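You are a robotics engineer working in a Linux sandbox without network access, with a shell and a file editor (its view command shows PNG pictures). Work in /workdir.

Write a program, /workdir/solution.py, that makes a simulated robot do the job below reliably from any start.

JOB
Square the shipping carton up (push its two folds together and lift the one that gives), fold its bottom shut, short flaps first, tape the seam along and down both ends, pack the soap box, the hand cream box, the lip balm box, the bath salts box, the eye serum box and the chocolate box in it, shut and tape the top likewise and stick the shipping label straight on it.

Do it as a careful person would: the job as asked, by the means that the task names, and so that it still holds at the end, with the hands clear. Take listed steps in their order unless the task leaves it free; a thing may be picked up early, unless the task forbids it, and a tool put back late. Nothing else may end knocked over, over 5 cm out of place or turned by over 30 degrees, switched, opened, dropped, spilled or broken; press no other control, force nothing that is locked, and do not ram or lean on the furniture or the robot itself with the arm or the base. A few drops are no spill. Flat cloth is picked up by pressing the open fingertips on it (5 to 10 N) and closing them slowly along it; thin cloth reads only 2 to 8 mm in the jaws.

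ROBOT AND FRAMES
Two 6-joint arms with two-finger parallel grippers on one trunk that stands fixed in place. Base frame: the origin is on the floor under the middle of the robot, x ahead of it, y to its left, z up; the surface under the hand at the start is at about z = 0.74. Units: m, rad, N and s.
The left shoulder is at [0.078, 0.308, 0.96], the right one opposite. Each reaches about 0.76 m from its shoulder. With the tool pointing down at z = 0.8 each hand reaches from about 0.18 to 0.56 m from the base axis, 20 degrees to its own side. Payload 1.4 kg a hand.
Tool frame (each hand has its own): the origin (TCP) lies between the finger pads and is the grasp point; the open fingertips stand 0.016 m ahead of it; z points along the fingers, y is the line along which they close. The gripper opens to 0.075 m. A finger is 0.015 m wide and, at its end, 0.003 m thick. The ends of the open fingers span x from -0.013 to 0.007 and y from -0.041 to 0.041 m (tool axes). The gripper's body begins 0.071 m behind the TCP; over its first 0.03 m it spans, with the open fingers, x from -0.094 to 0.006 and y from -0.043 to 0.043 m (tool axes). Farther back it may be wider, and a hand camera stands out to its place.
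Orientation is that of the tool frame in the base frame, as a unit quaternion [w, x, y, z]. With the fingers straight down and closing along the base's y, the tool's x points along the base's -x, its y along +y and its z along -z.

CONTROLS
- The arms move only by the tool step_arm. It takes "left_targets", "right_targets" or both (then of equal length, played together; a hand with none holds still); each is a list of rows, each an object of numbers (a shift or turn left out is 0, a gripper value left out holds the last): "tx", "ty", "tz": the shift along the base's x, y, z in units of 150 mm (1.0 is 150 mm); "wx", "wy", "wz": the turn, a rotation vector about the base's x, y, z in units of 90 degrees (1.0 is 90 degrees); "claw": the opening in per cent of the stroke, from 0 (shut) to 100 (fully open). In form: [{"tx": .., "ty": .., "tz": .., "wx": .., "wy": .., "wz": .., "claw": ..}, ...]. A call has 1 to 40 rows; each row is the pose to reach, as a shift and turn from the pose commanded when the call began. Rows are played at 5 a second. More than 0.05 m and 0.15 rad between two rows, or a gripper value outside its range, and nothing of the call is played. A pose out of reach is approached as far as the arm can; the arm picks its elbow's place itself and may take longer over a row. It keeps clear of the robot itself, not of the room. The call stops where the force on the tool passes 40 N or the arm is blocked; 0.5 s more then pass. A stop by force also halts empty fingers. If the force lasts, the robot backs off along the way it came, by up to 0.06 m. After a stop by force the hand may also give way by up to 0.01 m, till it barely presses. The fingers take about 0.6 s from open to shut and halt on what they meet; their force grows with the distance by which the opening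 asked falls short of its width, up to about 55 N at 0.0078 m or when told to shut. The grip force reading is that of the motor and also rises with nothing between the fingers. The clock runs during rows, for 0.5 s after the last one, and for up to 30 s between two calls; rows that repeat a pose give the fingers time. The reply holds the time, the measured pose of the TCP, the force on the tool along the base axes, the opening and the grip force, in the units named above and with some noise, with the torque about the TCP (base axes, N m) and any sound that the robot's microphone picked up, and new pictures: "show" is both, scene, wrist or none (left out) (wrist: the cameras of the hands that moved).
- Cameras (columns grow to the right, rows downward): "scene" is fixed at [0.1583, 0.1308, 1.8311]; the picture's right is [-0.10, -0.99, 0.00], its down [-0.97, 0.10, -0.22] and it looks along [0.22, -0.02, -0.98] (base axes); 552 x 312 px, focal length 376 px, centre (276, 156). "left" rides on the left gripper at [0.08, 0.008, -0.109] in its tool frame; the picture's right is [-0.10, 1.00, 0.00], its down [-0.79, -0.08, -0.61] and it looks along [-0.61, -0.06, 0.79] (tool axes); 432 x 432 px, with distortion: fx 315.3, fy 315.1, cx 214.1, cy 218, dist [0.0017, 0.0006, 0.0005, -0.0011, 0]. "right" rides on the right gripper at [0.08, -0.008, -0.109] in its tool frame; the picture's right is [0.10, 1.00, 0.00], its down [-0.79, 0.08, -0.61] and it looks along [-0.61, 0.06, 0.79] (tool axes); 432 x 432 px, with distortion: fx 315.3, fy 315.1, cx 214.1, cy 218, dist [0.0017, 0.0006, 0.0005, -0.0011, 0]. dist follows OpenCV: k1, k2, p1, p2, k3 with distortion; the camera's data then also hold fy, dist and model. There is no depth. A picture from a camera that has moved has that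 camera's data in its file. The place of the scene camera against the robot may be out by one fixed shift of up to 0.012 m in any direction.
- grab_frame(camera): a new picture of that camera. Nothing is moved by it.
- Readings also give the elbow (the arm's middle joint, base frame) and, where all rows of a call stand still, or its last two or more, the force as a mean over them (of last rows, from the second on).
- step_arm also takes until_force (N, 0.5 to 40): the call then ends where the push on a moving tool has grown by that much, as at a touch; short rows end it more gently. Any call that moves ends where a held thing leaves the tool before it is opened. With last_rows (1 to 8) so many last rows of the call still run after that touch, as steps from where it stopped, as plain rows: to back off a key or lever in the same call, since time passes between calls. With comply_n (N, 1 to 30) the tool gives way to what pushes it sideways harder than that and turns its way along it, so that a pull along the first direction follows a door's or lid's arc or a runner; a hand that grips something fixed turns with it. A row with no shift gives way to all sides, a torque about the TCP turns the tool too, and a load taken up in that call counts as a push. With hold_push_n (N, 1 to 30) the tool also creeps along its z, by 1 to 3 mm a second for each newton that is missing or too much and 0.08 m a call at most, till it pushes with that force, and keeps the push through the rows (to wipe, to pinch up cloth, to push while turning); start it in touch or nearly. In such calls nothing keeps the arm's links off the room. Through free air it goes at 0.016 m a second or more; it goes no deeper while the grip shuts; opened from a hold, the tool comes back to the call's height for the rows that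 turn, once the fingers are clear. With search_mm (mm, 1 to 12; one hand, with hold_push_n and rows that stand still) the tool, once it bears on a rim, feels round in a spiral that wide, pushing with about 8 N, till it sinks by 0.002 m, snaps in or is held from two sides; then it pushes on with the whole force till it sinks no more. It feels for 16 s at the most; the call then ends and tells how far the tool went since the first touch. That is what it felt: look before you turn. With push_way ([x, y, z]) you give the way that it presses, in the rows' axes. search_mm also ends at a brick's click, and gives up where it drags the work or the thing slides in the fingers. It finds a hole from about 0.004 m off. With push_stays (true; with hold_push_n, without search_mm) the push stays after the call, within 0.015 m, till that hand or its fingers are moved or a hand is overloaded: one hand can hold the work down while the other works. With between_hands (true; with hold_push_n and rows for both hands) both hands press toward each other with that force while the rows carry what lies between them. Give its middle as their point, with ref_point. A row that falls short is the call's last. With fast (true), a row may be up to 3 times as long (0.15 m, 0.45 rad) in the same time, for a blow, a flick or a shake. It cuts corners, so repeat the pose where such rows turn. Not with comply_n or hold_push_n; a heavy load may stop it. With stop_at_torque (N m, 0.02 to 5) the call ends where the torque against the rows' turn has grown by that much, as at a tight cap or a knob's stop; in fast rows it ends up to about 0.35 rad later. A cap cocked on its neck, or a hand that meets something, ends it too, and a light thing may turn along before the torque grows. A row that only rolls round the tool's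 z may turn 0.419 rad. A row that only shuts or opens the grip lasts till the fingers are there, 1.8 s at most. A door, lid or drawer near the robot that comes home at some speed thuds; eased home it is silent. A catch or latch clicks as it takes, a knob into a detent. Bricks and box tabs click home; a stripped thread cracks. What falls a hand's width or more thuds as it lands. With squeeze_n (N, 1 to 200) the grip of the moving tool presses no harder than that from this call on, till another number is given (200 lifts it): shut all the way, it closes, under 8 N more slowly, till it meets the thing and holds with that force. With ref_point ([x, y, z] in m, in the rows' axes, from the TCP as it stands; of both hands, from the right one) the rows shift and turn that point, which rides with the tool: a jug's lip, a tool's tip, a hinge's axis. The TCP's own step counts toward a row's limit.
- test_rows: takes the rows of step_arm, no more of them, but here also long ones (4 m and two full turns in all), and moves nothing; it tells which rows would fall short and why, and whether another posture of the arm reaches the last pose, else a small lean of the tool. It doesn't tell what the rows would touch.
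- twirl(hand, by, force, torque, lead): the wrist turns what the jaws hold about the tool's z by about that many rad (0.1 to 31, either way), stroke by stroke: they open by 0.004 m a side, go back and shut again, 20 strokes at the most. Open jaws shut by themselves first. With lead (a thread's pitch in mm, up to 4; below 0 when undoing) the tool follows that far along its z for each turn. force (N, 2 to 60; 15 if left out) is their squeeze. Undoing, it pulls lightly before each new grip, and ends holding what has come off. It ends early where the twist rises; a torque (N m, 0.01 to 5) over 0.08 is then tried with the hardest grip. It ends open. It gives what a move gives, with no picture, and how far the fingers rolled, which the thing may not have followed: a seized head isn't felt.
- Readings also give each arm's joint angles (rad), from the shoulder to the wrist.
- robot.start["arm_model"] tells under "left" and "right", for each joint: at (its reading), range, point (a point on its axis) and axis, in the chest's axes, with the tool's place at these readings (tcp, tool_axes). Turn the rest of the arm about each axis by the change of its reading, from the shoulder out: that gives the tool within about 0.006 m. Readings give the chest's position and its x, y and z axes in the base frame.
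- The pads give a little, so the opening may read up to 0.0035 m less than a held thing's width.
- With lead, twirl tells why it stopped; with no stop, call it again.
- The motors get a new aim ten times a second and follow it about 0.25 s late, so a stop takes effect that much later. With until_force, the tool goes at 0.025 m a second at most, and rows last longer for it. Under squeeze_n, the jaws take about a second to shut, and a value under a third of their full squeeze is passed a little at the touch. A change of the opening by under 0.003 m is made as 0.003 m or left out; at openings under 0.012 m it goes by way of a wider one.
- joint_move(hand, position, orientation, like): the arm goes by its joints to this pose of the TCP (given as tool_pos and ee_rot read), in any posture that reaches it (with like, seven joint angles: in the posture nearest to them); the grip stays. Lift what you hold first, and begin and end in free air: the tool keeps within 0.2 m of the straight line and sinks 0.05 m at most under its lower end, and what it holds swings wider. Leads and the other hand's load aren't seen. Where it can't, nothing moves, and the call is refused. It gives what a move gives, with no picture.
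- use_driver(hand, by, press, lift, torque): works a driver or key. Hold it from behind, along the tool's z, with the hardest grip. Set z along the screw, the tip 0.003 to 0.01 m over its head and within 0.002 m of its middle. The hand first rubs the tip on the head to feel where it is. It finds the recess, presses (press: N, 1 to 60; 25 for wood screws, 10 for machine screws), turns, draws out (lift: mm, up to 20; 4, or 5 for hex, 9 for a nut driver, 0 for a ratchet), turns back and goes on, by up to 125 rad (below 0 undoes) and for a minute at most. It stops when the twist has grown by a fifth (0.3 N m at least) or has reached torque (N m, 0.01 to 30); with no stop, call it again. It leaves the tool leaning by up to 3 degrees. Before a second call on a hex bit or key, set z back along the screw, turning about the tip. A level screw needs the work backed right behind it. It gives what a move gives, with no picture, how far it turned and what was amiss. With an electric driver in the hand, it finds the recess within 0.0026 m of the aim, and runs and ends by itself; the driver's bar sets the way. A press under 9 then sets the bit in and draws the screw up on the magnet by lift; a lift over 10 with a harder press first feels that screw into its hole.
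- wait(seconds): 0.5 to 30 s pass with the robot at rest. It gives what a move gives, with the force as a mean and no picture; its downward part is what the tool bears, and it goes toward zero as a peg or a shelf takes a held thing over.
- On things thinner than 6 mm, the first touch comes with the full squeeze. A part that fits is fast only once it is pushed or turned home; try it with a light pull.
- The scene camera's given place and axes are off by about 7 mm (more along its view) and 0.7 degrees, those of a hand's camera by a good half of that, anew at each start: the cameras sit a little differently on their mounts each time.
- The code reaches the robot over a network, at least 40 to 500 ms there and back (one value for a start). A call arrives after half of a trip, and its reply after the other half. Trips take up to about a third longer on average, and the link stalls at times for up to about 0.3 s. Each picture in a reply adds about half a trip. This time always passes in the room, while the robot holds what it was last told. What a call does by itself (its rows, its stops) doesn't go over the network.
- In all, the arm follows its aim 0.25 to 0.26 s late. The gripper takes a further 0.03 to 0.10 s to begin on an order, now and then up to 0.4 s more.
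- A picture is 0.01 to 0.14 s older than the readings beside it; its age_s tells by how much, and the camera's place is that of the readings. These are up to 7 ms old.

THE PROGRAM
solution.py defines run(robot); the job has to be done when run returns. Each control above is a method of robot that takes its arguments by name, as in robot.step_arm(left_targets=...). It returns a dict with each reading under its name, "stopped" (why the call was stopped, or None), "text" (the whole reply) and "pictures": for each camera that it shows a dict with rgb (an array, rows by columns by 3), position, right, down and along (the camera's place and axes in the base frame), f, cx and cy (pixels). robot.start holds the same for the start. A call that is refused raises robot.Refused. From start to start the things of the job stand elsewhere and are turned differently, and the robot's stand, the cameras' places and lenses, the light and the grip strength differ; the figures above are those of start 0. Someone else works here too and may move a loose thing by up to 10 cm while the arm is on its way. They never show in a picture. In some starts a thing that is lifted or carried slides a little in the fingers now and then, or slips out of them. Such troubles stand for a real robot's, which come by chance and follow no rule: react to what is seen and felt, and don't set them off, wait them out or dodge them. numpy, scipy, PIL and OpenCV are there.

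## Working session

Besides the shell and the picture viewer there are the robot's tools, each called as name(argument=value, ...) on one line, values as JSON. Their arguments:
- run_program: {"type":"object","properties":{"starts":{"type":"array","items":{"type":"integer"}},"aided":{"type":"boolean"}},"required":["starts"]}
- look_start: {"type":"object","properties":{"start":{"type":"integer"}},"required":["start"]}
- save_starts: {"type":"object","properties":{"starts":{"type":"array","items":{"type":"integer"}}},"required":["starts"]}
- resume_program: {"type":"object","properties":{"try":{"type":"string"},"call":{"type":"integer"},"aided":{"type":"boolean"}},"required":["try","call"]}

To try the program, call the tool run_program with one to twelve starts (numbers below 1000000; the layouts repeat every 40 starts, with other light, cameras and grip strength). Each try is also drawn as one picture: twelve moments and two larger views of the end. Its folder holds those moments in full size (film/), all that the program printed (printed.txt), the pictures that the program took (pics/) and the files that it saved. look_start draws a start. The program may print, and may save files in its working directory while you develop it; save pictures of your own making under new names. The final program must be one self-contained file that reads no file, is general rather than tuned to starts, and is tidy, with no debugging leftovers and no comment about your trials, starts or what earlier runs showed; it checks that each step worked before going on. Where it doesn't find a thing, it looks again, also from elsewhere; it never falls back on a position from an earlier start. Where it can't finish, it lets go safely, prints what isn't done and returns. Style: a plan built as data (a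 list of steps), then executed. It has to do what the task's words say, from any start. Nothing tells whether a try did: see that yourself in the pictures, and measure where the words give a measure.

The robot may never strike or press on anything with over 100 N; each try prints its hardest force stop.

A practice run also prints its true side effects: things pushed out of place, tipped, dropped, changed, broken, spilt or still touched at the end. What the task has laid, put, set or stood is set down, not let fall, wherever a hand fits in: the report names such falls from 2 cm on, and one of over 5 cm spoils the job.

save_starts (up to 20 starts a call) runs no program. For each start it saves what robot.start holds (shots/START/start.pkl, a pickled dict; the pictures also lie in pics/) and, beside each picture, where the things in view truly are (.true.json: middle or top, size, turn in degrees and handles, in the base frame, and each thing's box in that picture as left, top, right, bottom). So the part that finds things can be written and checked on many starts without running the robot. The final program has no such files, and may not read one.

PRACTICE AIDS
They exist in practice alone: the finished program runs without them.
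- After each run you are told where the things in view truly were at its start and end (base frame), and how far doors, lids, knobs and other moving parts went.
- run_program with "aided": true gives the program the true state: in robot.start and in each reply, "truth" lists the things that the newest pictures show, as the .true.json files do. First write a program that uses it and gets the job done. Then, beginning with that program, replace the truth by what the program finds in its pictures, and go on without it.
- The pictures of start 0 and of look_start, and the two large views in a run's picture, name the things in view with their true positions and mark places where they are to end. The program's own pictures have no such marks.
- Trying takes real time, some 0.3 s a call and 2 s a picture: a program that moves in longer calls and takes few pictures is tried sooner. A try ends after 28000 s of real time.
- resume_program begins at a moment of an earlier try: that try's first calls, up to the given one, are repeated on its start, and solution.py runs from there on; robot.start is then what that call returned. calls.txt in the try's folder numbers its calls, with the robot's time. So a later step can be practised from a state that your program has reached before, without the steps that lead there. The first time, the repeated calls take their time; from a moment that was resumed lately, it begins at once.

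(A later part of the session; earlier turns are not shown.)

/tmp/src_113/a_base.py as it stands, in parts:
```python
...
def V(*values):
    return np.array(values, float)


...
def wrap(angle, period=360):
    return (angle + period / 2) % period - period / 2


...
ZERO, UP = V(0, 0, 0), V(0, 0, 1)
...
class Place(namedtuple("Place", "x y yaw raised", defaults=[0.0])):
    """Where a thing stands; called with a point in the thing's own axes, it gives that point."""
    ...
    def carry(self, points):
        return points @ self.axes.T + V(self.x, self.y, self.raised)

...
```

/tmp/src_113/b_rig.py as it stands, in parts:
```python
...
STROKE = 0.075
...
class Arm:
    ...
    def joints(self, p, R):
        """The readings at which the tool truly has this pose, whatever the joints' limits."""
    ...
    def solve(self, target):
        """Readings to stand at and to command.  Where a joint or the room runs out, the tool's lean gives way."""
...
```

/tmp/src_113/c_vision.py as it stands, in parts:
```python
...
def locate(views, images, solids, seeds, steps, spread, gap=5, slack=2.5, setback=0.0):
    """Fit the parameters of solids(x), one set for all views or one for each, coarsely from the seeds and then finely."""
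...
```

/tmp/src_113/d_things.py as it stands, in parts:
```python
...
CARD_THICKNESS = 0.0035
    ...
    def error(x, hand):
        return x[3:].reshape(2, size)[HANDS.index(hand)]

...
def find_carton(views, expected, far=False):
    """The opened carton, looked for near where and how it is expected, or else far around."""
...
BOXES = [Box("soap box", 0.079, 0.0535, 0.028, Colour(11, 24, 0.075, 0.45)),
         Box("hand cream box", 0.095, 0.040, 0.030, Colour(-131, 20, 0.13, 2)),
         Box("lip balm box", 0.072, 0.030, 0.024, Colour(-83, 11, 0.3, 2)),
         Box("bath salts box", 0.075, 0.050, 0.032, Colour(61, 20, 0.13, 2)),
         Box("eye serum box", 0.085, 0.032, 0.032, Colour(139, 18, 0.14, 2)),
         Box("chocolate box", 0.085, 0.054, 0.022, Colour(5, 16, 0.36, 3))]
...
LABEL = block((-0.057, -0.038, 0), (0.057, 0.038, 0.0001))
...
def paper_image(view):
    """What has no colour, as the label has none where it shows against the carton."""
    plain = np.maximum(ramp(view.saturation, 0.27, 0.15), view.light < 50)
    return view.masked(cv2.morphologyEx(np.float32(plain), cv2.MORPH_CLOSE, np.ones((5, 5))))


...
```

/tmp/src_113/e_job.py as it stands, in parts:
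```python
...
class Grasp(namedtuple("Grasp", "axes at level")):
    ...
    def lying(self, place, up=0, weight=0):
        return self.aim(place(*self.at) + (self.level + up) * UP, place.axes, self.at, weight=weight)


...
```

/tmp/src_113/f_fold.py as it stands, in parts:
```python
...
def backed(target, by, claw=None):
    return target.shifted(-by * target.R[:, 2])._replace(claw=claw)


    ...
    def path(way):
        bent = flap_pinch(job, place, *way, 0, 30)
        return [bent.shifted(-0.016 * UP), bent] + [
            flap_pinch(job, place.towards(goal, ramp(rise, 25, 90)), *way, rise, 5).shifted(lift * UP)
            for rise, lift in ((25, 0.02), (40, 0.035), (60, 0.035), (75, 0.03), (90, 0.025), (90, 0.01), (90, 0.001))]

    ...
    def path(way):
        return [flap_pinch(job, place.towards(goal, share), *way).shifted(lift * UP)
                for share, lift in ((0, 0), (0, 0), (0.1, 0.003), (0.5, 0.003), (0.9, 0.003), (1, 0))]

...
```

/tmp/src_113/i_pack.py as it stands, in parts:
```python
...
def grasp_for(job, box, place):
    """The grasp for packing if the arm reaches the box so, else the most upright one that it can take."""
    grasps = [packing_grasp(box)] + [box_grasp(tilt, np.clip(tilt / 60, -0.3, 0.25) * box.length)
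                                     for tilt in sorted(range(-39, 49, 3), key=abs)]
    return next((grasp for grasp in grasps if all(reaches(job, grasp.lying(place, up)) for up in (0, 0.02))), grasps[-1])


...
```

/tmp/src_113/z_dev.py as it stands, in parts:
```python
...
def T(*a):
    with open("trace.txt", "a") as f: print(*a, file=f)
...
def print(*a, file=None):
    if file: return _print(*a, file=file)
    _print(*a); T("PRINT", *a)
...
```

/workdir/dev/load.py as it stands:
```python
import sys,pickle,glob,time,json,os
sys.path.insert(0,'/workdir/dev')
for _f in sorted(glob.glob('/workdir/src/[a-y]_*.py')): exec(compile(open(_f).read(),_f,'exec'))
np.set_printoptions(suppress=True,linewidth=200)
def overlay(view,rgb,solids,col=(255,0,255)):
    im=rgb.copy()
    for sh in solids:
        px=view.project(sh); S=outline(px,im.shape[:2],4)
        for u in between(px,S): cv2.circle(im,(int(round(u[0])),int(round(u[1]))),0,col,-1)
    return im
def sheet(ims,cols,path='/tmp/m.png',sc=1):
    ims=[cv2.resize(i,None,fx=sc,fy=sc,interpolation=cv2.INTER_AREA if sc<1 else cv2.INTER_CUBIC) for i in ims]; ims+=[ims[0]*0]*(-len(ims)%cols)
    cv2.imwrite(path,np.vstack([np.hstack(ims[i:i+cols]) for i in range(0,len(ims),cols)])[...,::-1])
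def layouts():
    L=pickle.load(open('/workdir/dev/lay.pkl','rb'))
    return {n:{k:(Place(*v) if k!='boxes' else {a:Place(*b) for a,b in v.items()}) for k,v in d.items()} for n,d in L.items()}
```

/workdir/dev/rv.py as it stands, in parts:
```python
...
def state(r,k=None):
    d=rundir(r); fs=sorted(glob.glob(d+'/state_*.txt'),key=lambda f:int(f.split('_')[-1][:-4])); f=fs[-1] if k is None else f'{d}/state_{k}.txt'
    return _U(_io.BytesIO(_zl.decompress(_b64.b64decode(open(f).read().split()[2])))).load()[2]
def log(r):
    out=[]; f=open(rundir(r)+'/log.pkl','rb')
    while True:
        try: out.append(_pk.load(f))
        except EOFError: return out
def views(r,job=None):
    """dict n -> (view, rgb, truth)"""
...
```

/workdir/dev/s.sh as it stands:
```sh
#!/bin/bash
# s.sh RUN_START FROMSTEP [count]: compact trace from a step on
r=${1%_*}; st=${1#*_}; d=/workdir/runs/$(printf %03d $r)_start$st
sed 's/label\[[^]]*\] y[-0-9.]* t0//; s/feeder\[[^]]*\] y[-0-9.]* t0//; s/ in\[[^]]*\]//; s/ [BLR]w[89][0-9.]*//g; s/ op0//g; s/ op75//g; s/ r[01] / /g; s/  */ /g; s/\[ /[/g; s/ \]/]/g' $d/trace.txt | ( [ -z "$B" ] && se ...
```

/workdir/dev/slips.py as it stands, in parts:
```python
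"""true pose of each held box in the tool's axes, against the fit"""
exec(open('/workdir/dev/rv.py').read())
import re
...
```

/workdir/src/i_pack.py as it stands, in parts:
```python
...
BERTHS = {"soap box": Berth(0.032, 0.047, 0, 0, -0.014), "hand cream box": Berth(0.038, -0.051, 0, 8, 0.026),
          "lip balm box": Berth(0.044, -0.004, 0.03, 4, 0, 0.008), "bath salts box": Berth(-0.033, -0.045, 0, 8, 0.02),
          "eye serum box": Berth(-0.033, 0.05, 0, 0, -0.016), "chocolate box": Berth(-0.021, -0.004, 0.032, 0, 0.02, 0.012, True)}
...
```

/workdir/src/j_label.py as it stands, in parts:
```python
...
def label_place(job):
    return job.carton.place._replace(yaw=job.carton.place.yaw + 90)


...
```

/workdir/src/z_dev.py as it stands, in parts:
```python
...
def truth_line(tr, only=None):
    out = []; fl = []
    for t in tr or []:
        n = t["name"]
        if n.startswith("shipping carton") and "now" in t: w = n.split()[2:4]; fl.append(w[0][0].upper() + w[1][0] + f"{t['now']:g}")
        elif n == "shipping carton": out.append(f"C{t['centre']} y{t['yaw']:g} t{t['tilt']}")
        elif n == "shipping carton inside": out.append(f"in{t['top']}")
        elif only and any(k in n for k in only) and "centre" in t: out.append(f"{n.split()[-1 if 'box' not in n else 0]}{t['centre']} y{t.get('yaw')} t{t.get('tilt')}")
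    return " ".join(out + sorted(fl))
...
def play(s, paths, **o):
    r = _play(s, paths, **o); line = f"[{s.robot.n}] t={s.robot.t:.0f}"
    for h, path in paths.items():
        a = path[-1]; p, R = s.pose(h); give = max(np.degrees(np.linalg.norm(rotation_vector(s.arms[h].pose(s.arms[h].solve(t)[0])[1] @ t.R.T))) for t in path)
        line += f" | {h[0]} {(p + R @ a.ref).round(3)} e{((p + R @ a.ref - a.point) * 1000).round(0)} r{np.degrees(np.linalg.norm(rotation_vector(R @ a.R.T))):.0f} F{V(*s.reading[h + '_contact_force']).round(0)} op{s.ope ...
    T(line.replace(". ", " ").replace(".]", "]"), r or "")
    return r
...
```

View /tmp/in.png

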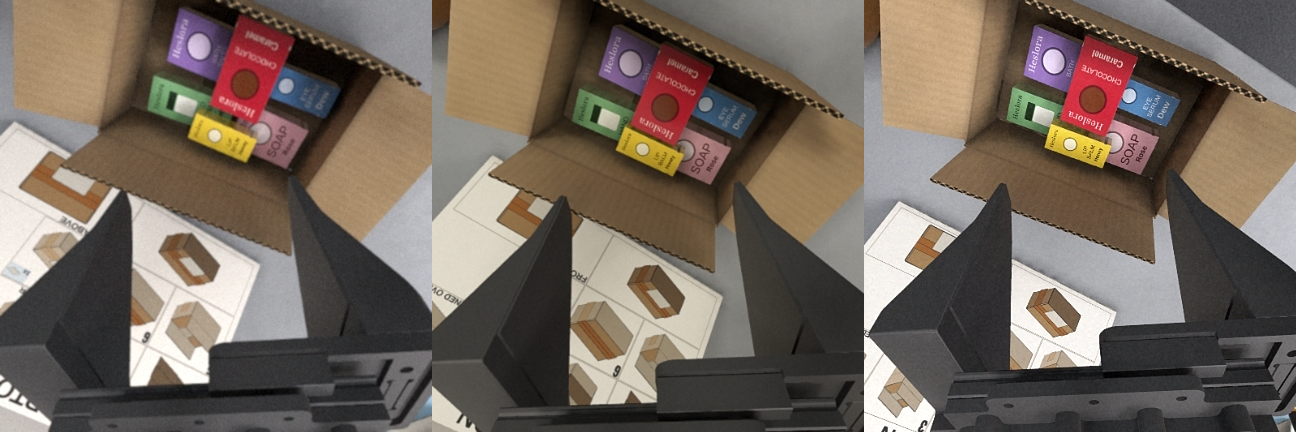

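```bash
cd /workdir && cat > /tmp/lip2.py <<'E'
exec(open('/workdir/dev/rv.py').read())
def get(tr,name): return next((t for t in tr or [] if t['name']==name or name in t['name'] and 'centre' in t),None)
for d in sorted(glob.glob('/workdir/runs/10[89]_start*')):
    r=d.split('/')[-1].replace('start','')
    if not os.path.exists(d+'/state_21.txt'): continue
    out=r; L=log(r)
    for k in (18,21,22):
        if not os.path.exists(d+f'/state_{k}.txt'): k=None
        n=int(open(d+f'/state_{k}.txt').read().split()[0]) if k else n+12
        lip=ins=None
        for e in L:
            if n-8<e['n']<=n and e.get('truth'):
                lip=get(e['truth'],'lip balm') or lip; c=next((t for t in e['truth'] if t['name']=='shipping carton inside'),None); ins=c or ins
                cc=next((t for t in e['truth'] if t['name']=='shipping carton'),None)
        if lip and ins:
            P=Place(*ins['top'][:2],wrap(ins['yaw']+90,180)); a,b,_=(V(*lip['centre'])-P())@P.axes
            out+=f' | {k} true {a*1000:.0f} {b*1000:.0f} y{wrap(lip["yaw"]-ins["yaw"],90):.0f}'
        if k==18:
            job=state(r,18); p=job.boxes['lip balm box']; a,b,_=(p()-job.carton.place())@job.carton.place.axes; out+=f' seen {a*1000:.0f} {b*1000:.0f}'
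            if lip and ins: out+=f' (carton err {((job.carton.place()-P())@P.axes*1000)[:2].round(0)})'
    print(out)
E
python3 /tmp/lip2.py
```

```text
108_127 | 18 true 42 3 y0 seen 40 1 (carton err [1. 2.]) | 21 true 46 4 y3 | 22 true 47 3 y3
108_133 | 18 true 44 4 y0 seen 43 0 (carton err [-1.  4.]) | 21 true 46 5 y3 | 22 true 46 5 y3
108_141 | 18 true 42 2 y-1 seen 41 -0 (carton err [-0.  1.]) | 21 true 47 2 y2 | 22 true 47 3 y2
108_145 | 18 true 44 3 y1 seen 42 1 (carton err [3. 4.]) | 21 true 46 4 y3 | 22 true 46 4 y3
108_148 | 18 true 40 -0 y0 seen 37 -3 (carton err [4. 4.]) | 21 true 41 -0 y1 | 22 true 42 -1 y1
108_149 | 18 true 39 1 y-1 seen 39 -0 (carton err [-2. -1.]) | 21 true 42 2 y2 | 22 true 42 3 y2
108_150 | 18 true 43 7 y0 seen 43 1 (carton err [1. 7.])
108_151 | 18 true 45 10 y0 seen 44 -1 (carton err [2. 8.]) | 21 true 45 10 y0 | 22 true 45 9 y0
108_152 | 18 true 43 5 y-1 seen 43 3 (carton err [-1. -0.]) | 21 true 48 6 y1 | 22 true 48 6 y1
108_153 | 18 true 42 3 y0 seen 40 -3 (carton err [1. 4.]) | 21 true 45 5 y3 | 22 true 45 5 y3
109_154 | 18 true 44 1 y-1 seen 43 0 (carton err [1. 1.])
109_155 | 18 true 41 5 y1 seen 39 0 (carton err [1. 3.]) | 21 true 47 5 y-1 | None true 47 5 y-1
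109_156 | 18 true 45 6 y-1 seen 45 -3 (carton err [3. 6.]) | 21 true 51 6 y2 | 22 true 49 6 y3
109_158 | 18 true 40 2 y0 seen 41 -0 (carton err [-1.  0.]) | 21 true 44 2 y-1 | 22 true 43 1 y-1
109_159 | 18 true 45 5 y0 seen 41 0 (carton err [3. 5.]) | 21 true 47 5 y2 | 22 true 47 6 y2
109_161 | 18 true 42 2 y1 seen 38 3 (carton err [-0. -3.]) | 21 true 44 2 y4 | 22 true 45 2 y3
109_166 | 18 true 46 -0 y0 seen 45 -0 (carton err [1. 1.]) | 21 true 49 1 y3
109_174 | 18 true 41 -0 y0 seen 37 1 (carton err [3. 1.]) | 22 true 44 -0 y2
109_177 | 18 true 44 1 y0 seen 41 1 (carton err [ 2. -0.]) | 21 true 45 2 y2 | 22 true 45 3 y2
109_182 | 18 true 42 4 y1 seen 39 1 (carton err [3. 1.]) | 21 true 43 4 y1 | 22 true 42 4 y2
109_184 | 18 true 42 9 y-1 seen 41 -1 (carton err [3. 7.]) | 21 true 45 9 y1 | 22 true 45 10 y1
109_186 | 18 true 42 5 y0 seen 42 1 (carton err [1. 4.])
```

```bash
cd /workdir && F=1 W=150 dev/s.sh 113_201 20 40; echo; F=1 W=150 dev/s.sh 113_227 30 34
```

```text
==== 20 pack the chocolate box
[345] t=830 | r [0.179 -0.225 1.064] e[1 -0 -0] F[0 1 -1] 
[346] t=833 | l [0.565 0.385 0.914] e[39 3 -1] r13 F[-7 -1 -4] GIVE3 
[347] left t=833 
 fit [0.578 0.393 2.219] share 0.58 n 45
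 fit [0.547 0.39 30.055] share 0.21 n 13
 fit [0.554 0.391 -30.942] share 0.31 n 22
[348] t=838 | l [0.252 0.153 1.032] e[1 -2 2] F[1 -1 1] | r [0.248 -0.088 1.027] e[-0 -0 2] F[0 -1 -1] 
[349] left t=838 
[350] right t=838 
 fit [0.398 0.041 6.941 0.045 -63.24 -59.824 -3.716 -4.99] share 0.78 n 194
[351] t=842 | r [0.178 -0.225 1.063] e[-0 0 -2] F[-0 0 -2] 
[352] t=848 | l [0.385 0.045 1.022] e[8 -5 0] r3 F[-1 0 -1] 
[353] left t=848 
[354] t=849 | l [0.409 0.083 1.018] e[5 -2 4] r2 F[3 -1 0] 
[355] left t=849 
[356] t=852 | l [0.339 0.393 1.042] e[5 -0 -2] F[3 -0 0] 
[357] left t=852 
 fit [0.545 0.39 1.69] share 1.00 n 43
[358] t=855 | l [0.549 0.394 0.919] e[24 4 4] r10 F[-0 0 -1] GIVE3 
[359] left t=855 
 fit [0.587 0.389 0.579] share 0.51 n 41
 fit [0.579 0.392 28.146] share 0.30 n 23
 fit [0.556 0.39 -88.936] share 0.35 n 26
[360] t=860 | l [0.249 0.161 1.029] e[-0 0 -0] F[-0 -1 1] | r [0.246 -0.083 1.027] e[-1 -1 1] F[-2 0 1] 
[361] left t=860 
[362] right t=860 
 fit [0.398 0.04 7.289 0.043 -58.079 -62.692 -4.101 -4.057] share 0.93 n 243
[363] t=865 | r [0.179 -0.224 1.064] e[0 1 -1] F[0 -0 -1] 
[364] t=870 | l [0.384 0.045 1.021] e[6 -4 -0] r2 F[-3 0 -2] 
[365] left t=870 
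[366] t=872 | l [0.407 0.081 1.017] e[3 -2 3] r2 F[1 -0 1] 
[367] left t=872 
[368] t=875 | l [0.341 0.394 1.043] e[7 1 -1] F[2 1 1] 
[369] left t=875 
 fit [0.544 0.39 1.461] share 1.00 n 43
[370] t=878 | l [0.543 0.392 0.915] e[20 3 0] r9 F[-4 -0 -2] GIVE3 
[371] left t=878 
 fit [0.577 0.394 1.937] share 0.55 n 44
 fit [0.573 0.394 25.284] share 0.29 n 22

==== 30 lay the label on the carton
[559] t=1544 | r [0.409 0.031 0.93] e[-0 -0 2] F[-1 0 1] 
[560] t=1545 | r [0.41 0.031 0.927] e[-0 -1 2] F[-4 -1 -1] 
[561] t=1548 | r [0.416 0 0.854] e[2 1 2] F[0 1 0] 
[562] t=1551 | l [0.4 0.097 0.916] e[1 0 4] F[-0 0 2] op48 
[563] t=1554 | l [0.402 0.066 0.84] e[-1 4 -2] F[-0 -0 7] op48 
[564] t=1556 | r [0.416 0 0.853] e[1 0 1] F[0 1 0] op14 
[565] t=1559 | r [0.434 -0.117 0.933] e[-0 2 1] F[-5 1 -1] op14 
[566] t=1561 | l [0.403 0.064 0.863] e[-1 2 -4] F[0 0 -0] op48 
==== 31 press the label down
[567] t=1565 | l [0.403 0.063 0.869] e[0 1 -3] F[1 -0 -1] op48 | r [0.183 -0.215 1.075] e[4 2 1] F[0 -0 -0] 
[569] t=1580 | l [0.41 -0.007 0.842] e[-4 4 -8] F[-2 1 -1] op52 
[571] t=1594 | l [0.397 0.086 0.844] e[-3 0 -6] F[-1 -0 -2] op18 
[572] t=1596 | l [0.393 0.117 0.917] e[-3 1 -5] F[-1 -0 -2] op48 
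[573] t=1599 | l [0.263 0.153 1.033] e[1 -1 0] F[2 1 -0] | r [0.258 -0.084 1.031] e[1 -1 3] F[0 0 -0] 
[574] left t=1599 
[575] right t=1599 
 fit [0.408 0.044 7.576 0.012 89.938 91.226 79.981 80.159] share 0.74 n 213
 fit [0.412 0.036 97.314] share 0.50 n 55
PRINT press the label down: that did not work
==== None withdraw
[577] t=1604 | l [0.241 0.161 1.062] e[1 1 -3] F[0 0 0] | r [0.236 -0.092 1.059] e[1 0 -3] F[-0 0 -1] 
[578] t=1608 | l [0.183 0.23 1.059] e[1 0 -2] F[-1 -1 -1] | r [0.181 -0.216 1.073] e[1 1 -1] F[0 -0 -0] 
[579] t=1611 | l [0.263 0.16 1.034] e[-1 -0 0] F[1 1 0] | r [0.258 -0.077 1.029] e[-1 -0 0] F[0 1 1] 
[580] left t=1611 
[581] right t=1611 
 fit [0.408 0.044 7.465 0.026 89.916 91.169 78.783 78.802] share 0.74 n 215
[582] t=1615 | l [0.184 0.23 1.06] e[1 0 -1] F[-1 1 -1] | r [0.181 -0.216 1.073] e[2 1 -2] F[0 -0 0] 
==== 31 press the label down
[583] t=1618 | l [0.404 0.069 0.876] e[-1 0 4] F[-2 1 1] op48 | r [0.181 -0.217 1.073] e[2 0 -1] F[1 -1 -0] 
[585] t=1633 | l [0.417 -0.005 0.848] e[3 -1 -2] F[-1 0 0] op52 
[587] t=1647 | l [0.399 0.093 0.845] e[-2 -0 -5] F[0 -0 -1] op18 
[588] t=1649 | l [0.396 0.123 0.918] e[-2 -1 -4] F[0 -1 -0] op48 
[589] t=1652 | l [0.265 0.159 1.034] e[1 -1 1] F[0 0 1] | r [0.258 -0.076 1.03] e[-0 0 2] F[-2 -1 1] 
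```

```bash
cd /workdir && cat > /tmp/a.py <<'E'
exec(open('/workdir/dev/rv.py').read())
L=log('113_201')
for e in L:
    if e['n'] in (346,347,358,359): print(e['n'],e['call'],e.get('t'),e.get('left_joint angles'),e.get('left_tool_pos'))
job=state('113_201',20); box=BOXES[5]; old=job.boxes[box.name]; g=grasp_for(job,box,old); arm=job.rig.arms['left']
t=backed(g.lying(old,0.03),0.12,STROKE); print(old, arm.joints(t.position,t.R).round(2), arm.solve(t)[0].round(2), arm.error[:6].round(3), 'tilt',np.degrees(np.arccos(-t.R[2,2])))
job=state('113_227',31); vs=views('113_227',job); ims=[]
for n in (574,575):
    v=vs[n]; ims+= [v.rgb[...,::-1], cv2.cvtColor((np.nan_to_num(paper_image(v),nan=0.5)*255).astype(np.uint8),cv2.COLOR_GRAY2BGR)]
cv2.imwrite('/tmp/a.png',np.hstack(ims))
E
python3 /tmp/a.py; for r in 200 201 224; do grep -B9 "PRINT.*not between" runs/113_start$r/trace.txt | cut -c1-150 | head -10; done
```

```text
346 step_arm 833.3 [-0.161, 1.028, 0.0, 0.504, 1.318, 1.581, -0.127] [0.568, 0.3898, 0.9231]
347 grab_frame None None None
358 step_arm 855.4 [-0.176, 0.993, 0.0, 0.55, 1.347, 1.585, -0.182] [0.5527, 0.3982, 0.9283]
359 grab_frame None None None
Place(x=np.float64(0.5455238617652086), y=np.float64(0.38392666555213784), yaw=np.float64(4.070759450388493), raised=0.0) [-0.16  1.16  0.27  1.64  1.59 -0.13] [-0.16  1.03  0.5   1.48  1.59 -0.13] [ 0.001  0.005 -0.026  0.091 -0.017  0.04 ] tilt 0.0
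[300] t=770 | r [ 0.182 -0.234  1.061] e[ 2 -1 -1] r0 F[ 0 -0 -0] op75 
[301] t=774 | l [0.548 0.32  0.917] e[ 0 -2  2] r3 F[ 0 -0 -1] op75 GIVE3 
[302] left t=774 
    fit [  0.566   0.31  -29.511] share 1.00 n 79
[303] t=777 | l [0.559 0.315 0.77 ] e[1 1 5] r0 F[-2  0  0] op52 
[304] t=778 | l [0.56  0.313 0.765] e[3 0 5] r0 F[ 4 -0  0] op52 
[305] t=778 | l [0.555 0.313 0.758] e[-1 -1 -2] r1 F[2 1 0] op52 
[306] t=782 | l [0.556 0.315 0.76 ] e[1 1 0] r0 F[ 1 -0  1] op0 
[307] t=784 | l [0.556 0.315 0.76 ] e[ 0  1 -1] r0 F[0 0 0] op52 
PRINT pack the eye serum box: the eye serum box is not between the fingers
    fit [ 0.303 -0.42  -7.343] share 1.00 n 112
==== 2 clear the spot to work at
[28] t=56 | l [0.491 0.303 0.918] e[2 2 3] r1 F[ 2 -0  2] op75 
[29] left t=56 
    fit [ 0.485  0.289 39.846] share 0.99 n 78
[30] t=60 | l [0.496 0.299 0.769] e[-0  0  4] r0 F[-3 -1  1] op52 
[31] t=60 | l [0.496 0.299 0.764] e[-1  0  3] r0 F[-0  1 -0] op52 
[32] t=64 | l [0.496 0.299 0.761] e[-1 -1 -0] r0 F[-0 -0  0] op0 
[33] t=65 | l [0.496 0.299 0.761] e[-1 -1 -1] r0 F[0 0 1] op52 
PRINT clear the spot to work at: the eye serum box is not between the fingers
[364] left t=982 
    fit [ 0.477  0.489 10.851] share 0.61 n 41
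    fit [ 0.465  0.483 28.48 ] share 0.34 n 21
    fit [ 0.459  0.487 26.6  ] share 0.42 n 25
[365] t=985 | l [0.456 0.485 0.767] e[-2 -0  2] r0 F[-2 -0  0] op75 
[366] t=986 | l [0.46  0.486 0.766] e[0 1 3] r0 F[-5 -0  0] op75 
[367] t=988 | l [0.459 0.486 0.764] e[1 1 2] r0 F[1 0 0] op75 
[368] t=992 | l [0.456 0.486 0.763] e[-1  1  1] r0 F[-1  0  0] op0 
[369] t=994 | l [0.457 0.486 0.763] e[-0  1  1] r0 F[ 1 -0 -1] op74 
PRINT pack the chocolate box: the chocolate box is not between the fingers
```

View /tmp/a.png

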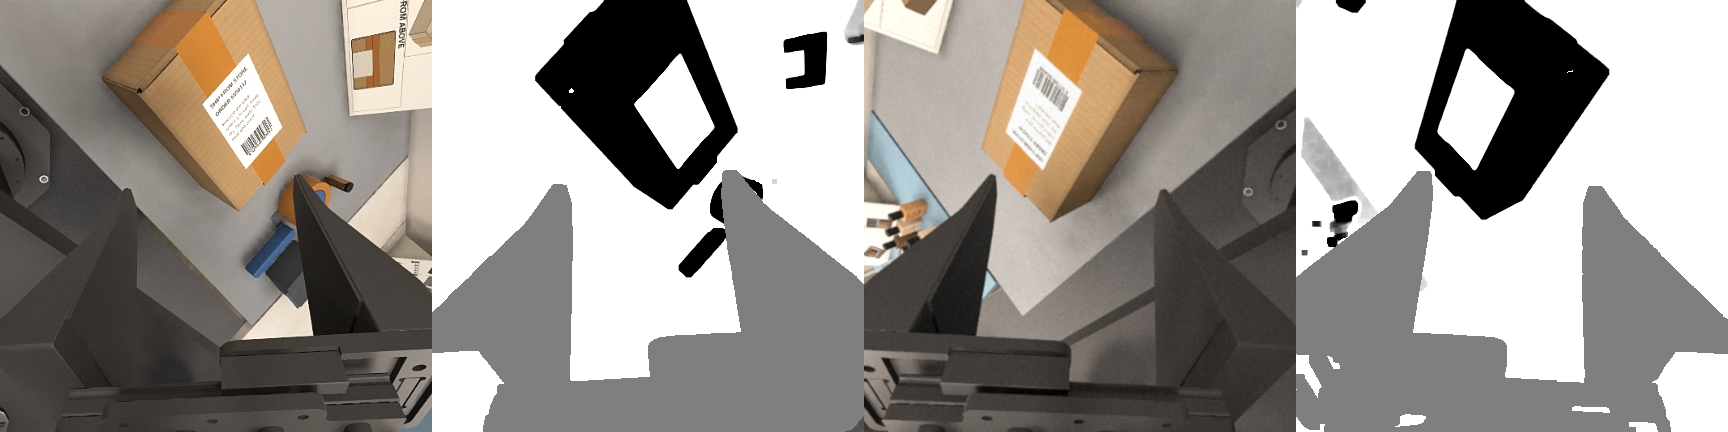

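```bash
cd /workdir && sed -n '/^class View/,/^def fingertips/p' src/c_vision.py | head -60; cat > /tmp/a.py <<'E'
exec(open('/workdir/dev/rv.py').read())
for d in sorted(glob.glob('/workdir/runs/113_start*')):
    r=d.split('/')[-1].replace('start',''); L=log(r); rd={}; grabs=[]
    for e in L:
        rd.update(e)
        if e['call']=='grab_frame': grabs.append(dict(rd))
    files=sorted(glob.glob(d+'/pics/*.json'),key=lambda f:int(os.path.basename(f).split('_')[0])); files=[f for f in files if not os.path.basename(f).startswith('000')][-len(grabs):]
    res={'left':[],'right':[]}
    for f,e in zip(files,grabs):
        h=f[:-5].split('_')[-1]; pic=json.load(open(f)); w,x,y,z=e[h+'_ee_rot']; R=Rotation.from_quat([x,y,z,w]).as_matrix()
        C=np.array([pic['right'],pic['down'],pic['along']]).T
        res[h].append((e['n'],R.T@C,(V(*pic['position'])-V(*e[h+'_tool_pos']))@R))
    out=r
    for h,v in res.items():
        M=Rotation.from_matrix([a[1] for a in v]); rv=(M*M[0].inv()).as_rotvec(); rv-=np.median(rv,0); ang=np.degrees(np.linalg.norm(rv,axis=1))
        out+=f' | {h} n{len(v)} med {np.median(ang):.2f} >0.5: {(ang>0.5).sum()} >1: {(ang>1).sum()} >2: {(ang>2).sum()} max {ang.max():.1f}'
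    print(out)
job=state('113_227',31); vs=views('113_227',job)
place=label_place(job); solid = LABEL[None] + (job.hinge + CARD_THICKNESS) * UP
for n in (574,575):
    v=[vs[n]]; f=locate(v,[paper_image(w) for w in v],lambda x: Place(*x).carry(solid), [place[:3]], (0.008, 0.008, 4), (0.02, 0.02, 10)); print(f)
    f=find_carton(v,job.carton._replace(flaps=(90,)*4)); print(f.x.round(3),f.share)
E
python3 /tmp/a.py
```

```text
class View:
    """A hand camera's picture, with hue and saturation taken against the grey of hand and table."""

    def __init__(self, picture, arm, q, claimed):
        self.arm, self.q = arm, q
        p, R = claimed
        axes = Rotation.from_matrix(np.array([picture[k] for k in ("right", "down", "along")]).T).as_matrix()
        self.mount = R.T @ (V(*picture["position"]) - p), R.T @ axes
        self.focal, self.centre = V(picture["f"], picture.get("fy", picture["f"])), V(picture["cx"], picture["cy"])
        logs = np.log(cv2.GaussianBlur(picture["rgb"].astype(np.float32), (0, 0), 0.7) + 6)
        self.light = np.exp(logs.mean(-1)) - 6
        chroma = logs[..., ::2] - logs[..., 1:2]
        grey = np.median(chroma[-32:].reshape(-1, 2), 0) + V(-0.015, 0.015)
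        plain = (np.linalg.norm(chroma - grey, axis=-1) < 0.08) & (self.light > 100)
        if plain.sum() > 3000:
            grey = np.median(chroma[plain], 0)
        chroma -= grey
        self.saturation = np.linalg.norm(chroma, axis=-1)
        self.hue = np.degrees(np.arctan2(chroma[..., 1], chroma[..., 0]))

    def camera(self, error=None):
        error = self.arm.error if error is None else error
        p, R = self.arm.pose(self.q, error)
        return p + R @ (self.mount[0] + error[12:15]), R @ rotation(error[15:18]) @ self.mount[1]

    def project(self, points, camera=None):
        position, axes = camera or self.camera()
        local = (points - position) @ axes
        return local[..., :2] / np.maximum(local[..., 2:], 0.02) * self.focal + self.centre

    def on_level(self, pixel, z):
        """Where the ray through this pixel meets that height."""
        position, axes = self.camera()
        ray = axes @ np.r_[(pixel - self.centre) / self.focal, 1]
        return position + ray * (z - position[2]) / min(ray[2], -0.05)

    def masked(self, image):
        """The image with NaN where the open fingers hide the view."""
        image = image.astype(np.float32)
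        if self.arm.shade is not None:
            image[self.arm.shade] = np.nan
        return image

    def showing(self, colour):
        """For each pixel, from 0 to 1, whether it has this colour."""
        off = np.abs(wrap(self.hue - colour.hue))
        return self.masked(ramp(off, 1.3 * colour.width, 0.7 * colour.width)
                           * ramp(self.saturation, 0.5 * colour.weakest, 1.5 * colour.weakest)
                           * ramp(self.saturation, 1.1 * colour.strongest, 0.9 * colour.strongest))

    def showing_pale(self, colour):
        """The same without its blurred fringe, and with the patches next to it that are so bright that their colour is washed out."""
        image = self.showing(colour)
        peak = cv2.dilate(self.saturation * (image > 0.5), np.ones((7, 7))) + 1e-3
        image *= ramp(self.saturation, 0.3 * peak, 0.6 * peak)
        around = cv2.medianBlur(np.uint8(np.clip(self.light, 0, 255)), 121)
        core = cv2.erode(np.uint8(image > 0.5), np.ones((5, 5))) > 0
        image = np.maximum(image, np.float32(ramp(self.light - around, 10, 30) * ramp(self.light, 205, 225)))
        _, labels = cv2.connectedComponents(np.uint8(image > 0.3))
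        return image * cv2.dilate(np.uint8(np.isin(labels, labels[core])), np.ones((5, 5)))
113_200 | left n82 med 0.12 >0.5: 0 >1: 0 >2: 0 max 0.4 | right n37 med 0.10 >0.5: 0 >1: 0 >2: 0 max 0.3
113_201 | left n201 med 0.15 >0.5: 21 >1: 6 >2: 0 max 1.9 | right n60 med 0.12 >0.5: 0 >1: 0 >2: 0 max 0.3
113_202 | left n109 med 0.09 >0.5: 1 >1: 0 >2: 0 max 0.5 | right n51 med 0.10 >0.5: 0 >1: 0 >2: 0 max 0.4
113_203 | left n84 med 0.13 >0.5: 0 >1: 0 >2: 0 max 0.4 | right n70 med 0.13 >0.5: 0 >1: 0 >2: 0 max 0.5
113_204 | left n110 med 0.10 >0.5: 0 >1: 0 >2: 0 max 0.4 | right n53 med 0.11 >0.5: 0 >1: 0 >2: 0 max 0.4
113_205 | left n83 med 0.10 >0.5: 0 >1: 0 >2: 0 max 0.3 | right n35 med 0.11 >0.5: 1 >1: 0 >2: 0 max 0.8
113_206 | left n80 med 0.10 >0.5: 0 >1: 0 >2: 0 max 0.4 | right n35 med 0.13 >0.5: 0 >1: 0 >2: 0 max 0.4
113_207 | left n96 med 0.11 >0.5: 0 >1: 0 >2: 0 max 0.4 | right n69 med 0.12 >0.5: 0 >1: 0 >2: 0 max 0.3
113_219 | left n117 med 0.11 >0.5: 2 >1: 0 >2: 0 max 1.0 | right n79 med 0.13 >0.5: 0 >1: 0 >2: 0 max 0.3
113_224 | left n127 med 0.11 >0.5: 13 >1: 4 >2: 0 max 1.4 | right n47 med 0.10 >0.5: 0 >1: 0 >2: 0 max 0.5
113_227 | left n116 med 0.10 >0.5: 1 >1: 0 >2: 0 max 1.0 | right n60 med 0.10 >0.5: 0 >1: 0 >2: 0 max 0.5
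113_235 | left n96 med 0.12 >0.5: 0 >1: 0 >2: 0 max 0.4 | right n65 med 0.10 >0.5: 1 >1: 0 >2: 0 max 0.5
Fit(x=array([ 0.41150777,  0.03596226, 97.27046373]), share=np.float64(1.0), count=55)
[ 0.408  0.041  7.877  0.012 90.    90.223 91.584 91.174] 0.9022988505747126
Fit(x=array([ 0.41615447,  0.04254695, 97.178481  ]), share=np.float64(0.6071428571428571), count=34)
[ 0.416  0.049 10.11   0.005 89.857 90.    85.453 81.4  ] 0.9266666666666666
```

```bash
cd /workdir && for r in 206 207 224; do echo "== $r"; grep -v "^    fit\|left t=\|right t=\|NOTE" runs/113_start$r/trace.txt | grep -B4 "PRINT turn the carton round" | sed 's/  */ /g; s/stopped in row/row/; s/(the readings.*//; s/; the commanded.*//' | cut -c1-210; done; grep -l "PRINT turn the carton round.*40 N" runs/10[4-9]*/trace.txt
```

```text
== 206
[407] t=1007 | l [ 0.355 -0.034 1.19 ] e[ 1 -0 -2] r0 F[ 1 -2 1] op74 
 GRASP [4.6 9.4 0.2] 
[409] t=1016 | l [0.352 0.257 0.884] e[1 2 1] r1 F[-2 -2 0] op0 | r [ 0.463 -0.069 0.887] e[ 0 -1 4] r1 F[ 0 -0 -4] op22 
[410] t=1019 | l [0.367 0.211 0.811] e[ 68 18 -72] r17 F[-0 0 -0] op0 GIVE3 | r [ 0.447 -0.024 0.818] e[-79 -13 -65] r10 F[ 0 -3 2] op22 row 14 (left hand): the force on the tool passed its limit at 40 N 
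PRINT turn the carton round: the move was stopped: row 14 (left hand): the force on the tool passed its limit at 40 N 
== 207
 GRASP [1.3 2.4 0.4] 
[179] t=541 | l [0.434 0.208 0.956] e[-0 -0 0] r1 F[0 0 0] op0 | r [ 0.454 -0.132 0.958] e[0 0 2] r2 F[-1 -2 -4] op22 
[180] t=549 | l [0.323 0.172 0.952] e[-0 1 -4] r1 F[-1 -1 -1] op0 | r [ 0.45 -0.103 0.953] e[-1 1 -3] r0 F[-0 -1 -5] op22 
[181] t=554 | r [ 0.404 -0.235 0.991] e[24 -1 21] r6 F[-0 0 -1] op0 row 23 (right hand): the held thing left the tool
PRINT turn the carton round: the move was stopped: row 23 (right hand): the held thing left the tool
--
[217] t=634 | r [ 0.583 -0.352 0.972] e[-1 1 1] r0 F[ 4 -1 2] op75 
[219] t=638 | r [ 0.591 -0.377 0.917] e[-2 -2 0] r22 F[-0 0 0] op60 GIVE22 
[220] t=640 | r [ 0.592 -0.376 0.825] e[-1 -1 39] r16 F[-7 2 10] op60 GIVE21 
[221] t=643 | r [ 0.594 -0.382 0.818] e[ 1 -7 31] r17 F[ 2 -0 1] op33 GIVE15 row 1 (right hand): the force on the tool passed its limit at 40 N 
PRINT turn the carton round: the move was stopped: row 1 (right hand): the force on the tool passed its limit at 40 N 
--
[557] t=1486 | l [ 0.356 -0.086 1.184] e[ 2 1 -1] r0 F[ 2 -2 2] op75 
 GRASP [8.1 3.6 0.7] 
[559] t=1494 | l [0.366 0.206 0.884] e[2 1 1] r1 F[1 0 2] op0 | r [ 0.46 -0.123 0.887] e[2 1 4] r1 F[ 2 1 -3] op22 
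[560] t=1498 | l [0.379 0.157 0.813] e[ 80 20 -70] r19 F[1 2 0] op10 GIVE3 | r [ 0.444 -0.072 0.821] e[-82 -5 -62] r11 F[-2 -4 2] op22 row 16 (left hand): the force on the tool passed its limit at 40 N 
PRINT turn the carton round: the move was stopped: row 16 (left hand): the force on the tool passed its limit at 40 N 
== 224
[536] t=1416 | l [ 0.356 -0.023 1.185] e[ 1 -1 -1] r1 F[ 1 -1 2] op75 
 GRASP [3.9 1. 0.4] 
[538] t=1425 | l [0.358 0.265 0.884] e[2 0 1] r1 F[1 1 0] op0 | r [ 0.457 -0.062 0.884] e[-1 -0 1] r1 F[-0 -0 -4] op22 
[539] t=1429 | l [0.369 0.211 0.814] e[ 69 15 -69] r18 F[-2 2 0] op0 GIVE3 | r [ 0.46 -0.007 0.819] e[-66 -0 -64] r9 F[ 3 -2 1] op22 row 17 (left hand): the force on the tool passed its limit at 40 N 
PRINT turn the carton round: the move was stopped: row 17 (left hand): the force on the tool passed its limit at 40 N 
runs/104_start124/trace.txt
runs/104_start125/trace.txt
runs/104_start128/trace.txt
runs/104_start135/trace.txt
runs/108_start150/trace.txt
runs/109_start159/trace.txt
```

```bash
cd /workdir && F=1 W=130 dev/s.sh 113_224 20 150 | grep -v "^\[[0-9]*\] \(left\|right\) t" | awk '/^ fit/{if(!p)print; p=1; next}{p=0; print}' | head -44; echo; W=200 dev/s.sh 113_204 4 16
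```

```text
==== 20 pack the chocolate box
[346] t=946 | r [0.184 -0.237 1.057] e[1 -0 -1] F[-0 0 -1] 
[347] t=950 | l [0.494 0.493 0.913] e[-1 -6 1] F[-6 -2 -2] 
 fit [0.503 0.496 10.228] share 0.60 n 42
[349] t=951 | l [0.482 0.495 0.913] e[1 2 -2] r3 F[-6 -2 -1] GIVE3 
 fit [0.549 0.508 9.23] share 1.00 n 75
[351] t=954 | l [0.5 0.499 0.914] e[3 -0 3] F[-1 -1 -1] 
 fit [0.57 0.514 8.855] share 0.52 n 39
[353] t=958 | l [0.271 0.205 1.042] e[2 -0 2] F[1 -1 1] | r [0.254 -0.033 1.026] e[0 -0 2] F[-1 1 1] 
 fit [0.407 0.092 9.229 -0.029 -65.211 -64.847 -1.863 -0.964] share 0.93 n 241
[356] t=964 | r [0.184 -0.237 1.056] e[1 -0 -2] F[1 0 -0] 
[357] t=970 | l [0.379 0.108 1.02] e[-1 -1 0] F[-2 1 -1] 
[359] t=972 | l [0.402 0.143 1.014] e[-1 -1 3] F[-0 -0 0] 
[361] t=978 | l [0.33 0.353 1.033] e[2 -2 -0] F[2 -0 0] 
 fit [0.537 0.506 11.374] share 1.00 n 47
[363] t=982 | l [0.491 0.496 0.911] e[-5 -2 -1] r2 F[-0 -2 -1] 
 fit [0.477 0.489 10.851] share 0.61 n 41
[365] t=985 | l [0.456 0.485 0.767] e[-2 -0 2] F[-2 -0 0] 
[366] t=986 | l [0.46 0.486 0.766] e[0 1 3] F[-5 -0 0] 
[367] t=988 | l [0.459 0.486 0.764] e[1 1 2] F[1 0 0] 
[368] t=992 | l [0.456 0.486 0.763] e[-1 1 1] F[-1 0 0] 
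[369] t=994 | l [0.457 0.486 0.763] e[-0 1 1] F[1 -0 -1] op74 
PRINT pack the chocolate box: the chocolate box is not between the fingers
==== None withdraw
[371] t=999 | l [0.458 0.486 0.944] e[1 0 -4] r8 F[6 2 2] op74 GIVE8 | r [0.176 -0.243 1.093] e[1 -1 -2] r11 F[1 1 -0] GIVE11 
[372] t=1003 | l [0.177 0.212 1.075] e[3 -1 2] F[1 0 2] op74 | r [0.182 -0.237 1.059] e[-1 -0 1] F[0 1 0] 
[373] t=1008 | l [0.269 0.204 1.042] e[-1 -0 2] F[-0 2 -1] op74 | r [0.254 -0.034 1.025] e[-1 -0 1] F[1 3 1] 
 fit [0.407 0.091 9.227 -0.048 -64.805 -62.938 -1.295 -2.065] share 0.93 n 240
[376] t=1014 | l [0.175 0.213 1.072] e[1 -0 -1] F[-0 -1 -2] op74 | r [0.184 -0.238 1.056] e[1 -0 -1] F[0 -1 -3] 
==== 20 pack the chocolate box
[377] t=1016 | r [0.185 -0.238 1.057] e[2 -0 -0] F[-1 1 0] 
[378] t=1020 | l [0.46 0.485 0.921] e[2 -1 6] r6 F[5 2 1] op74 GIVE5 
 fit [0.541 0.506 9.59] share 1.00 n 68
[380] t=1022 | l [0.495 0.496 0.911] e[-5 -3 -1] F[-5 -2 0] op74 
 fit [0.497 0.494 10.42] share 0.59 n 42
[382] t=1027 | l [0.269 0.205 1.036] e[-0 1 -4] F[0 -0 1] op74 | r [0.254 -0.034 1.026] e[0 0 2] F[1 -0 2] 
 fit [0.434 0.068 9.356 -0.013 -73.071 -62.07 -0.924 -8.862] share 0.30 n 76
[385] t=1032 | l [0.361 0.244 1.003] e[-1 -0 -0] F[-3 -0 -1] op74 | r [0.332 -0.052 1.004] e[-0 0 0] F[0 1 1] 
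 fit [0.407 0.093 9.109 -0.091 -65.843 -67.343 -1.733 -3.239] share 0.61 n 351
[388] t=1036 | l [0.254 0.263 1.102] e[4 -1 2] F[1 1 2] op74 | r [0.225 -0.093 1.082] e[1 1 0] F[1 -1 -0] 
 fit [0.406 0.093 9.099 -0.129 -65.124 -65.502 -2.37 -2.724] share 0.71 n 588
[391] t=1042 | r [0.184 -0.237 1.057] e[1 1 -1] F[-0 0 -1] 
[392] t=1048 | l [0.379 0.113 1.019] e[-1 3 -0] F[-0 0 0] op74 
[394] t=1050 | l [0.403 0.144 1.013] e[-0 -1 2] F[-2 0 0] op74 

==== 4 square the carton up
[40] t=98 | l [0.525 0.325 0.851] e[-5 -1 1] F[-3 0 0] 
[41] t=103 | l [0.539 0.341 0.827] e[-1 0 -3] F[-1 0 -1] 
[42] t=109 | l [0.54 0.343 0.851] e[-1 -1 1] r13 F[-5 -2 -1] GIVE13 | r [0.34 0.002 0.85] e[-1 -1 0] F[0 0 1] 
[43] t=112 | l [0.542 0.343 0.746] e[2 -1 16] r10 F[-3 -1 3] GIVE12 | r [0.34 0.003 0.74] e[-1 1 10] F[-1 -2 5] 
[44] t=115 | l [0.536 0.335 0.744] e[1 1 -1] r8 F[2 3 5] GIVE9 | r [0.347 0.016 0.743] e[1 4 2] F[-2 -3 0] 
[45] NOTE ['stopped in row 13 (right hand): the arm was blocked; the commanded pose is now the measured one']
[45] t=118 | l [0.549 0.342 0.746] e[67 63 -57] r20 F[0 0 1] GIVE11 | r [0.343 0.009 0.747] e[-40 41 -92] r27 F[-1 -2 0] stopped in row 13 (right hand): the arm was blocked; the commanded pose is now 
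PRINT square the carton up: the move was stopped: stopped in row 13 (right hand): the arm was blocked; the commanded pose is now the measured one
==== None withdraw
[47] t=124 | l [0.521 0.354 1.017] e[-15 -13 -4] r15 F[0 0 -0] op12 GIVE18 | r [0.344 0.039 1.016] e[11 11 -5] r8 F[-2 -2 -3] op12 GIVE5 
[48] t=128 | l [0.169 0.215 1.067] e[-12 -12 2] r5 F[1 2 1] | r [0.192 -0.216 1.062] e[9 14 -1] r3 F[-0 2 1] 
[51] t=133 | l [0.289 0.208 1.113] e[-1 1 -1] F[-2 0 -3] | r [0.275 -0.028 1.102] e[-0 -3 0] F[0 0 2] 
[52] left t=133 
[53] right t=133 
[54] t=137 | l [0.362 0.235 1.075] e[-1 -1 0] F[-2 -1 -3] | r [0.358 -0.049 1.079] e[1 0 0] F[-3 -2 -3] 
```

```bash
cd /workdir && cat > /tmp/a.py <<'E'
exec(open('/workdir/dev/rv.py').read())
rows=[]
for d in sorted(glob.glob('/workdir/runs/113_start*')+glob.glob('/workdir/runs/109_start*')):
    r=d.split('/')[-1].replace('start',''); L=log(r); rd={}; grabs=[]
    for e in L:
        rd.update(e)
        if e['call']=='grab_frame': grabs.append(dict(rd))
    files=sorted(glob.glob(d+'/pics/*.json'),key=lambda f:int(os.path.basename(f).split('_')[0])); files=[f for f in files if not os.path.basename(f).startswith('000')][-len(grabs):]
    res={'left':[],'right':[]}
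    for f,e in zip(files,grabs):
        h=f[:-5].split('_')[-1]
        if h=='scene': continue
        pic=json.load(open(f)); w,x,y,z=e[h+'_ee_rot']; R=Rotation.from_quat([x,y,z,w]).as_matrix()
        C=np.array([pic['right'],pic['down'],pic['along']]).T
        res[h].append((e['n'],R.T@C,np.delete(e[h+'_joint angles'],2),e[h+'_contact_force'],pic.get('age_s')))
    for h,v in res.items():
        M=Rotation.from_matrix([a[1] for a in v]); rv=(M*M[0].inv()).as_rotvec(); rv-=np.median(rv,0); ang=np.degrees(np.linalg.norm(rv,axis=1))
        for a,b in zip(ang,v): rows.append((r,h,b[0],a,b[2],b[3],b[4]))
seen=Counter()
for r,h,n,a,q,F,age in rows:
    if a>0.7:
        seen[r]+=1
        if seen[r]<7: print(r,h,n,round(a,1),q.round(2),np.round(F),age)
print(seen)
for lo,hi in ((0,0.6),(0.6,0.8),(0.8,1.0),(1.0,1.3),(1.3,3)):
    s=[x[3] for x in rows if lo<=x[4][2]<hi]; print(lo,hi,len(s),np.mean(np.array(s)>0.5).round(3))
E
python3 /tmp/a.py
```

```text
109_174 left 387 2.2 [-0.09  1.06  0.49  1.34  1.55 -0.27] [ 3.  0. -0.] 0.034
109_184 left 714 0.8 [ 0.65 -0.47  2.07  1.13  1.74 -1.04] [ 1. -0.  0.] 0.049
113_201 left 371 0.7 [-0.18  0.98  0.58  1.35  1.59 -0.18] [-4. -0. -2.] 0.079
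113_201 left 383 1.1 [-0.18  1.03  0.49  1.34  1.58 -0.18] [-6.  0. -2.] 0.08
113_201 left 439 1.1 [-0.18  1.03  0.48  1.35  1.59 -0.18] [-5. -2. -3.] 0.063
113_201 left 471 0.8 [-0.17  1.    0.53  1.33  1.58 -0.18] [-1. -0. -2.] 0.089
113_201 left 483 1.9 [-0.18  1.01  0.54  1.34  1.58 -0.18] [-6. -1. -4.] 0.069
113_201 left 495 0.9 [-0.18  1.02  0.52  1.35  1.58 -0.19] [-4. -1. -2.] 0.066
113_205 right 15 0.8 [-0.37  0.49  1.76  1.05  0.39  1.75] [ 0. -1. -0.] 0.037
113_219 left 376 0.8 [ 0.    1.03  0.52  1.35  1.6  -0.12] [-5.  0. -2.] 0.039
113_219 left 401 1.0 [-0.19  1.03  0.51  1.32  1.61 -0.38] [-2. -1. -2.] 0.033
113_224 left 309 1.3 [-0.2   1.04  0.52  1.52  1.57  0.01] [4. 0. 1.] 0.042
113_224 left 348 1.1 [-0.39  1.07  0.48  1.51  1.54 -0.18] [-6. -2. -2.] 0.024
113_224 left 352 1.4 [-0.4   0.94  0.72  1.31  1.53 -0.2 ] [-1. -1. -1.] 0.036
113_224 left 364 0.8 [-0.4   1.07  0.48  1.51  1.55 -0.17] [-0. -2. -1.] 0.025
113_224 left 383 1.4 [ 0.63 -0.46  2.06  1.14  1.72 -1.05] [ 0. -0.  1.] 0.048
113_224 left 436 0.8 [ 0.2  -0.4   1.68  1.51  1.41 -1.06] [1. 0. 0.] 0.024
113_227 left 42 1.0 [0.16 1.06 0.47 1.33 1.54 0.13] [-5.  2. -0.] 0.036
Counter({'113_201': 16, '113_224': 7, '113_219': 2, '109_174': 1, '109_184': 1, '113_205': 1, '113_227': 1})
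0 0.6 104 0.327
0.6 0.8 39 0.051
0.8 1.0 182 0.0
1.0 1.3 307 0.007
1.3 3 3039 0.005
```

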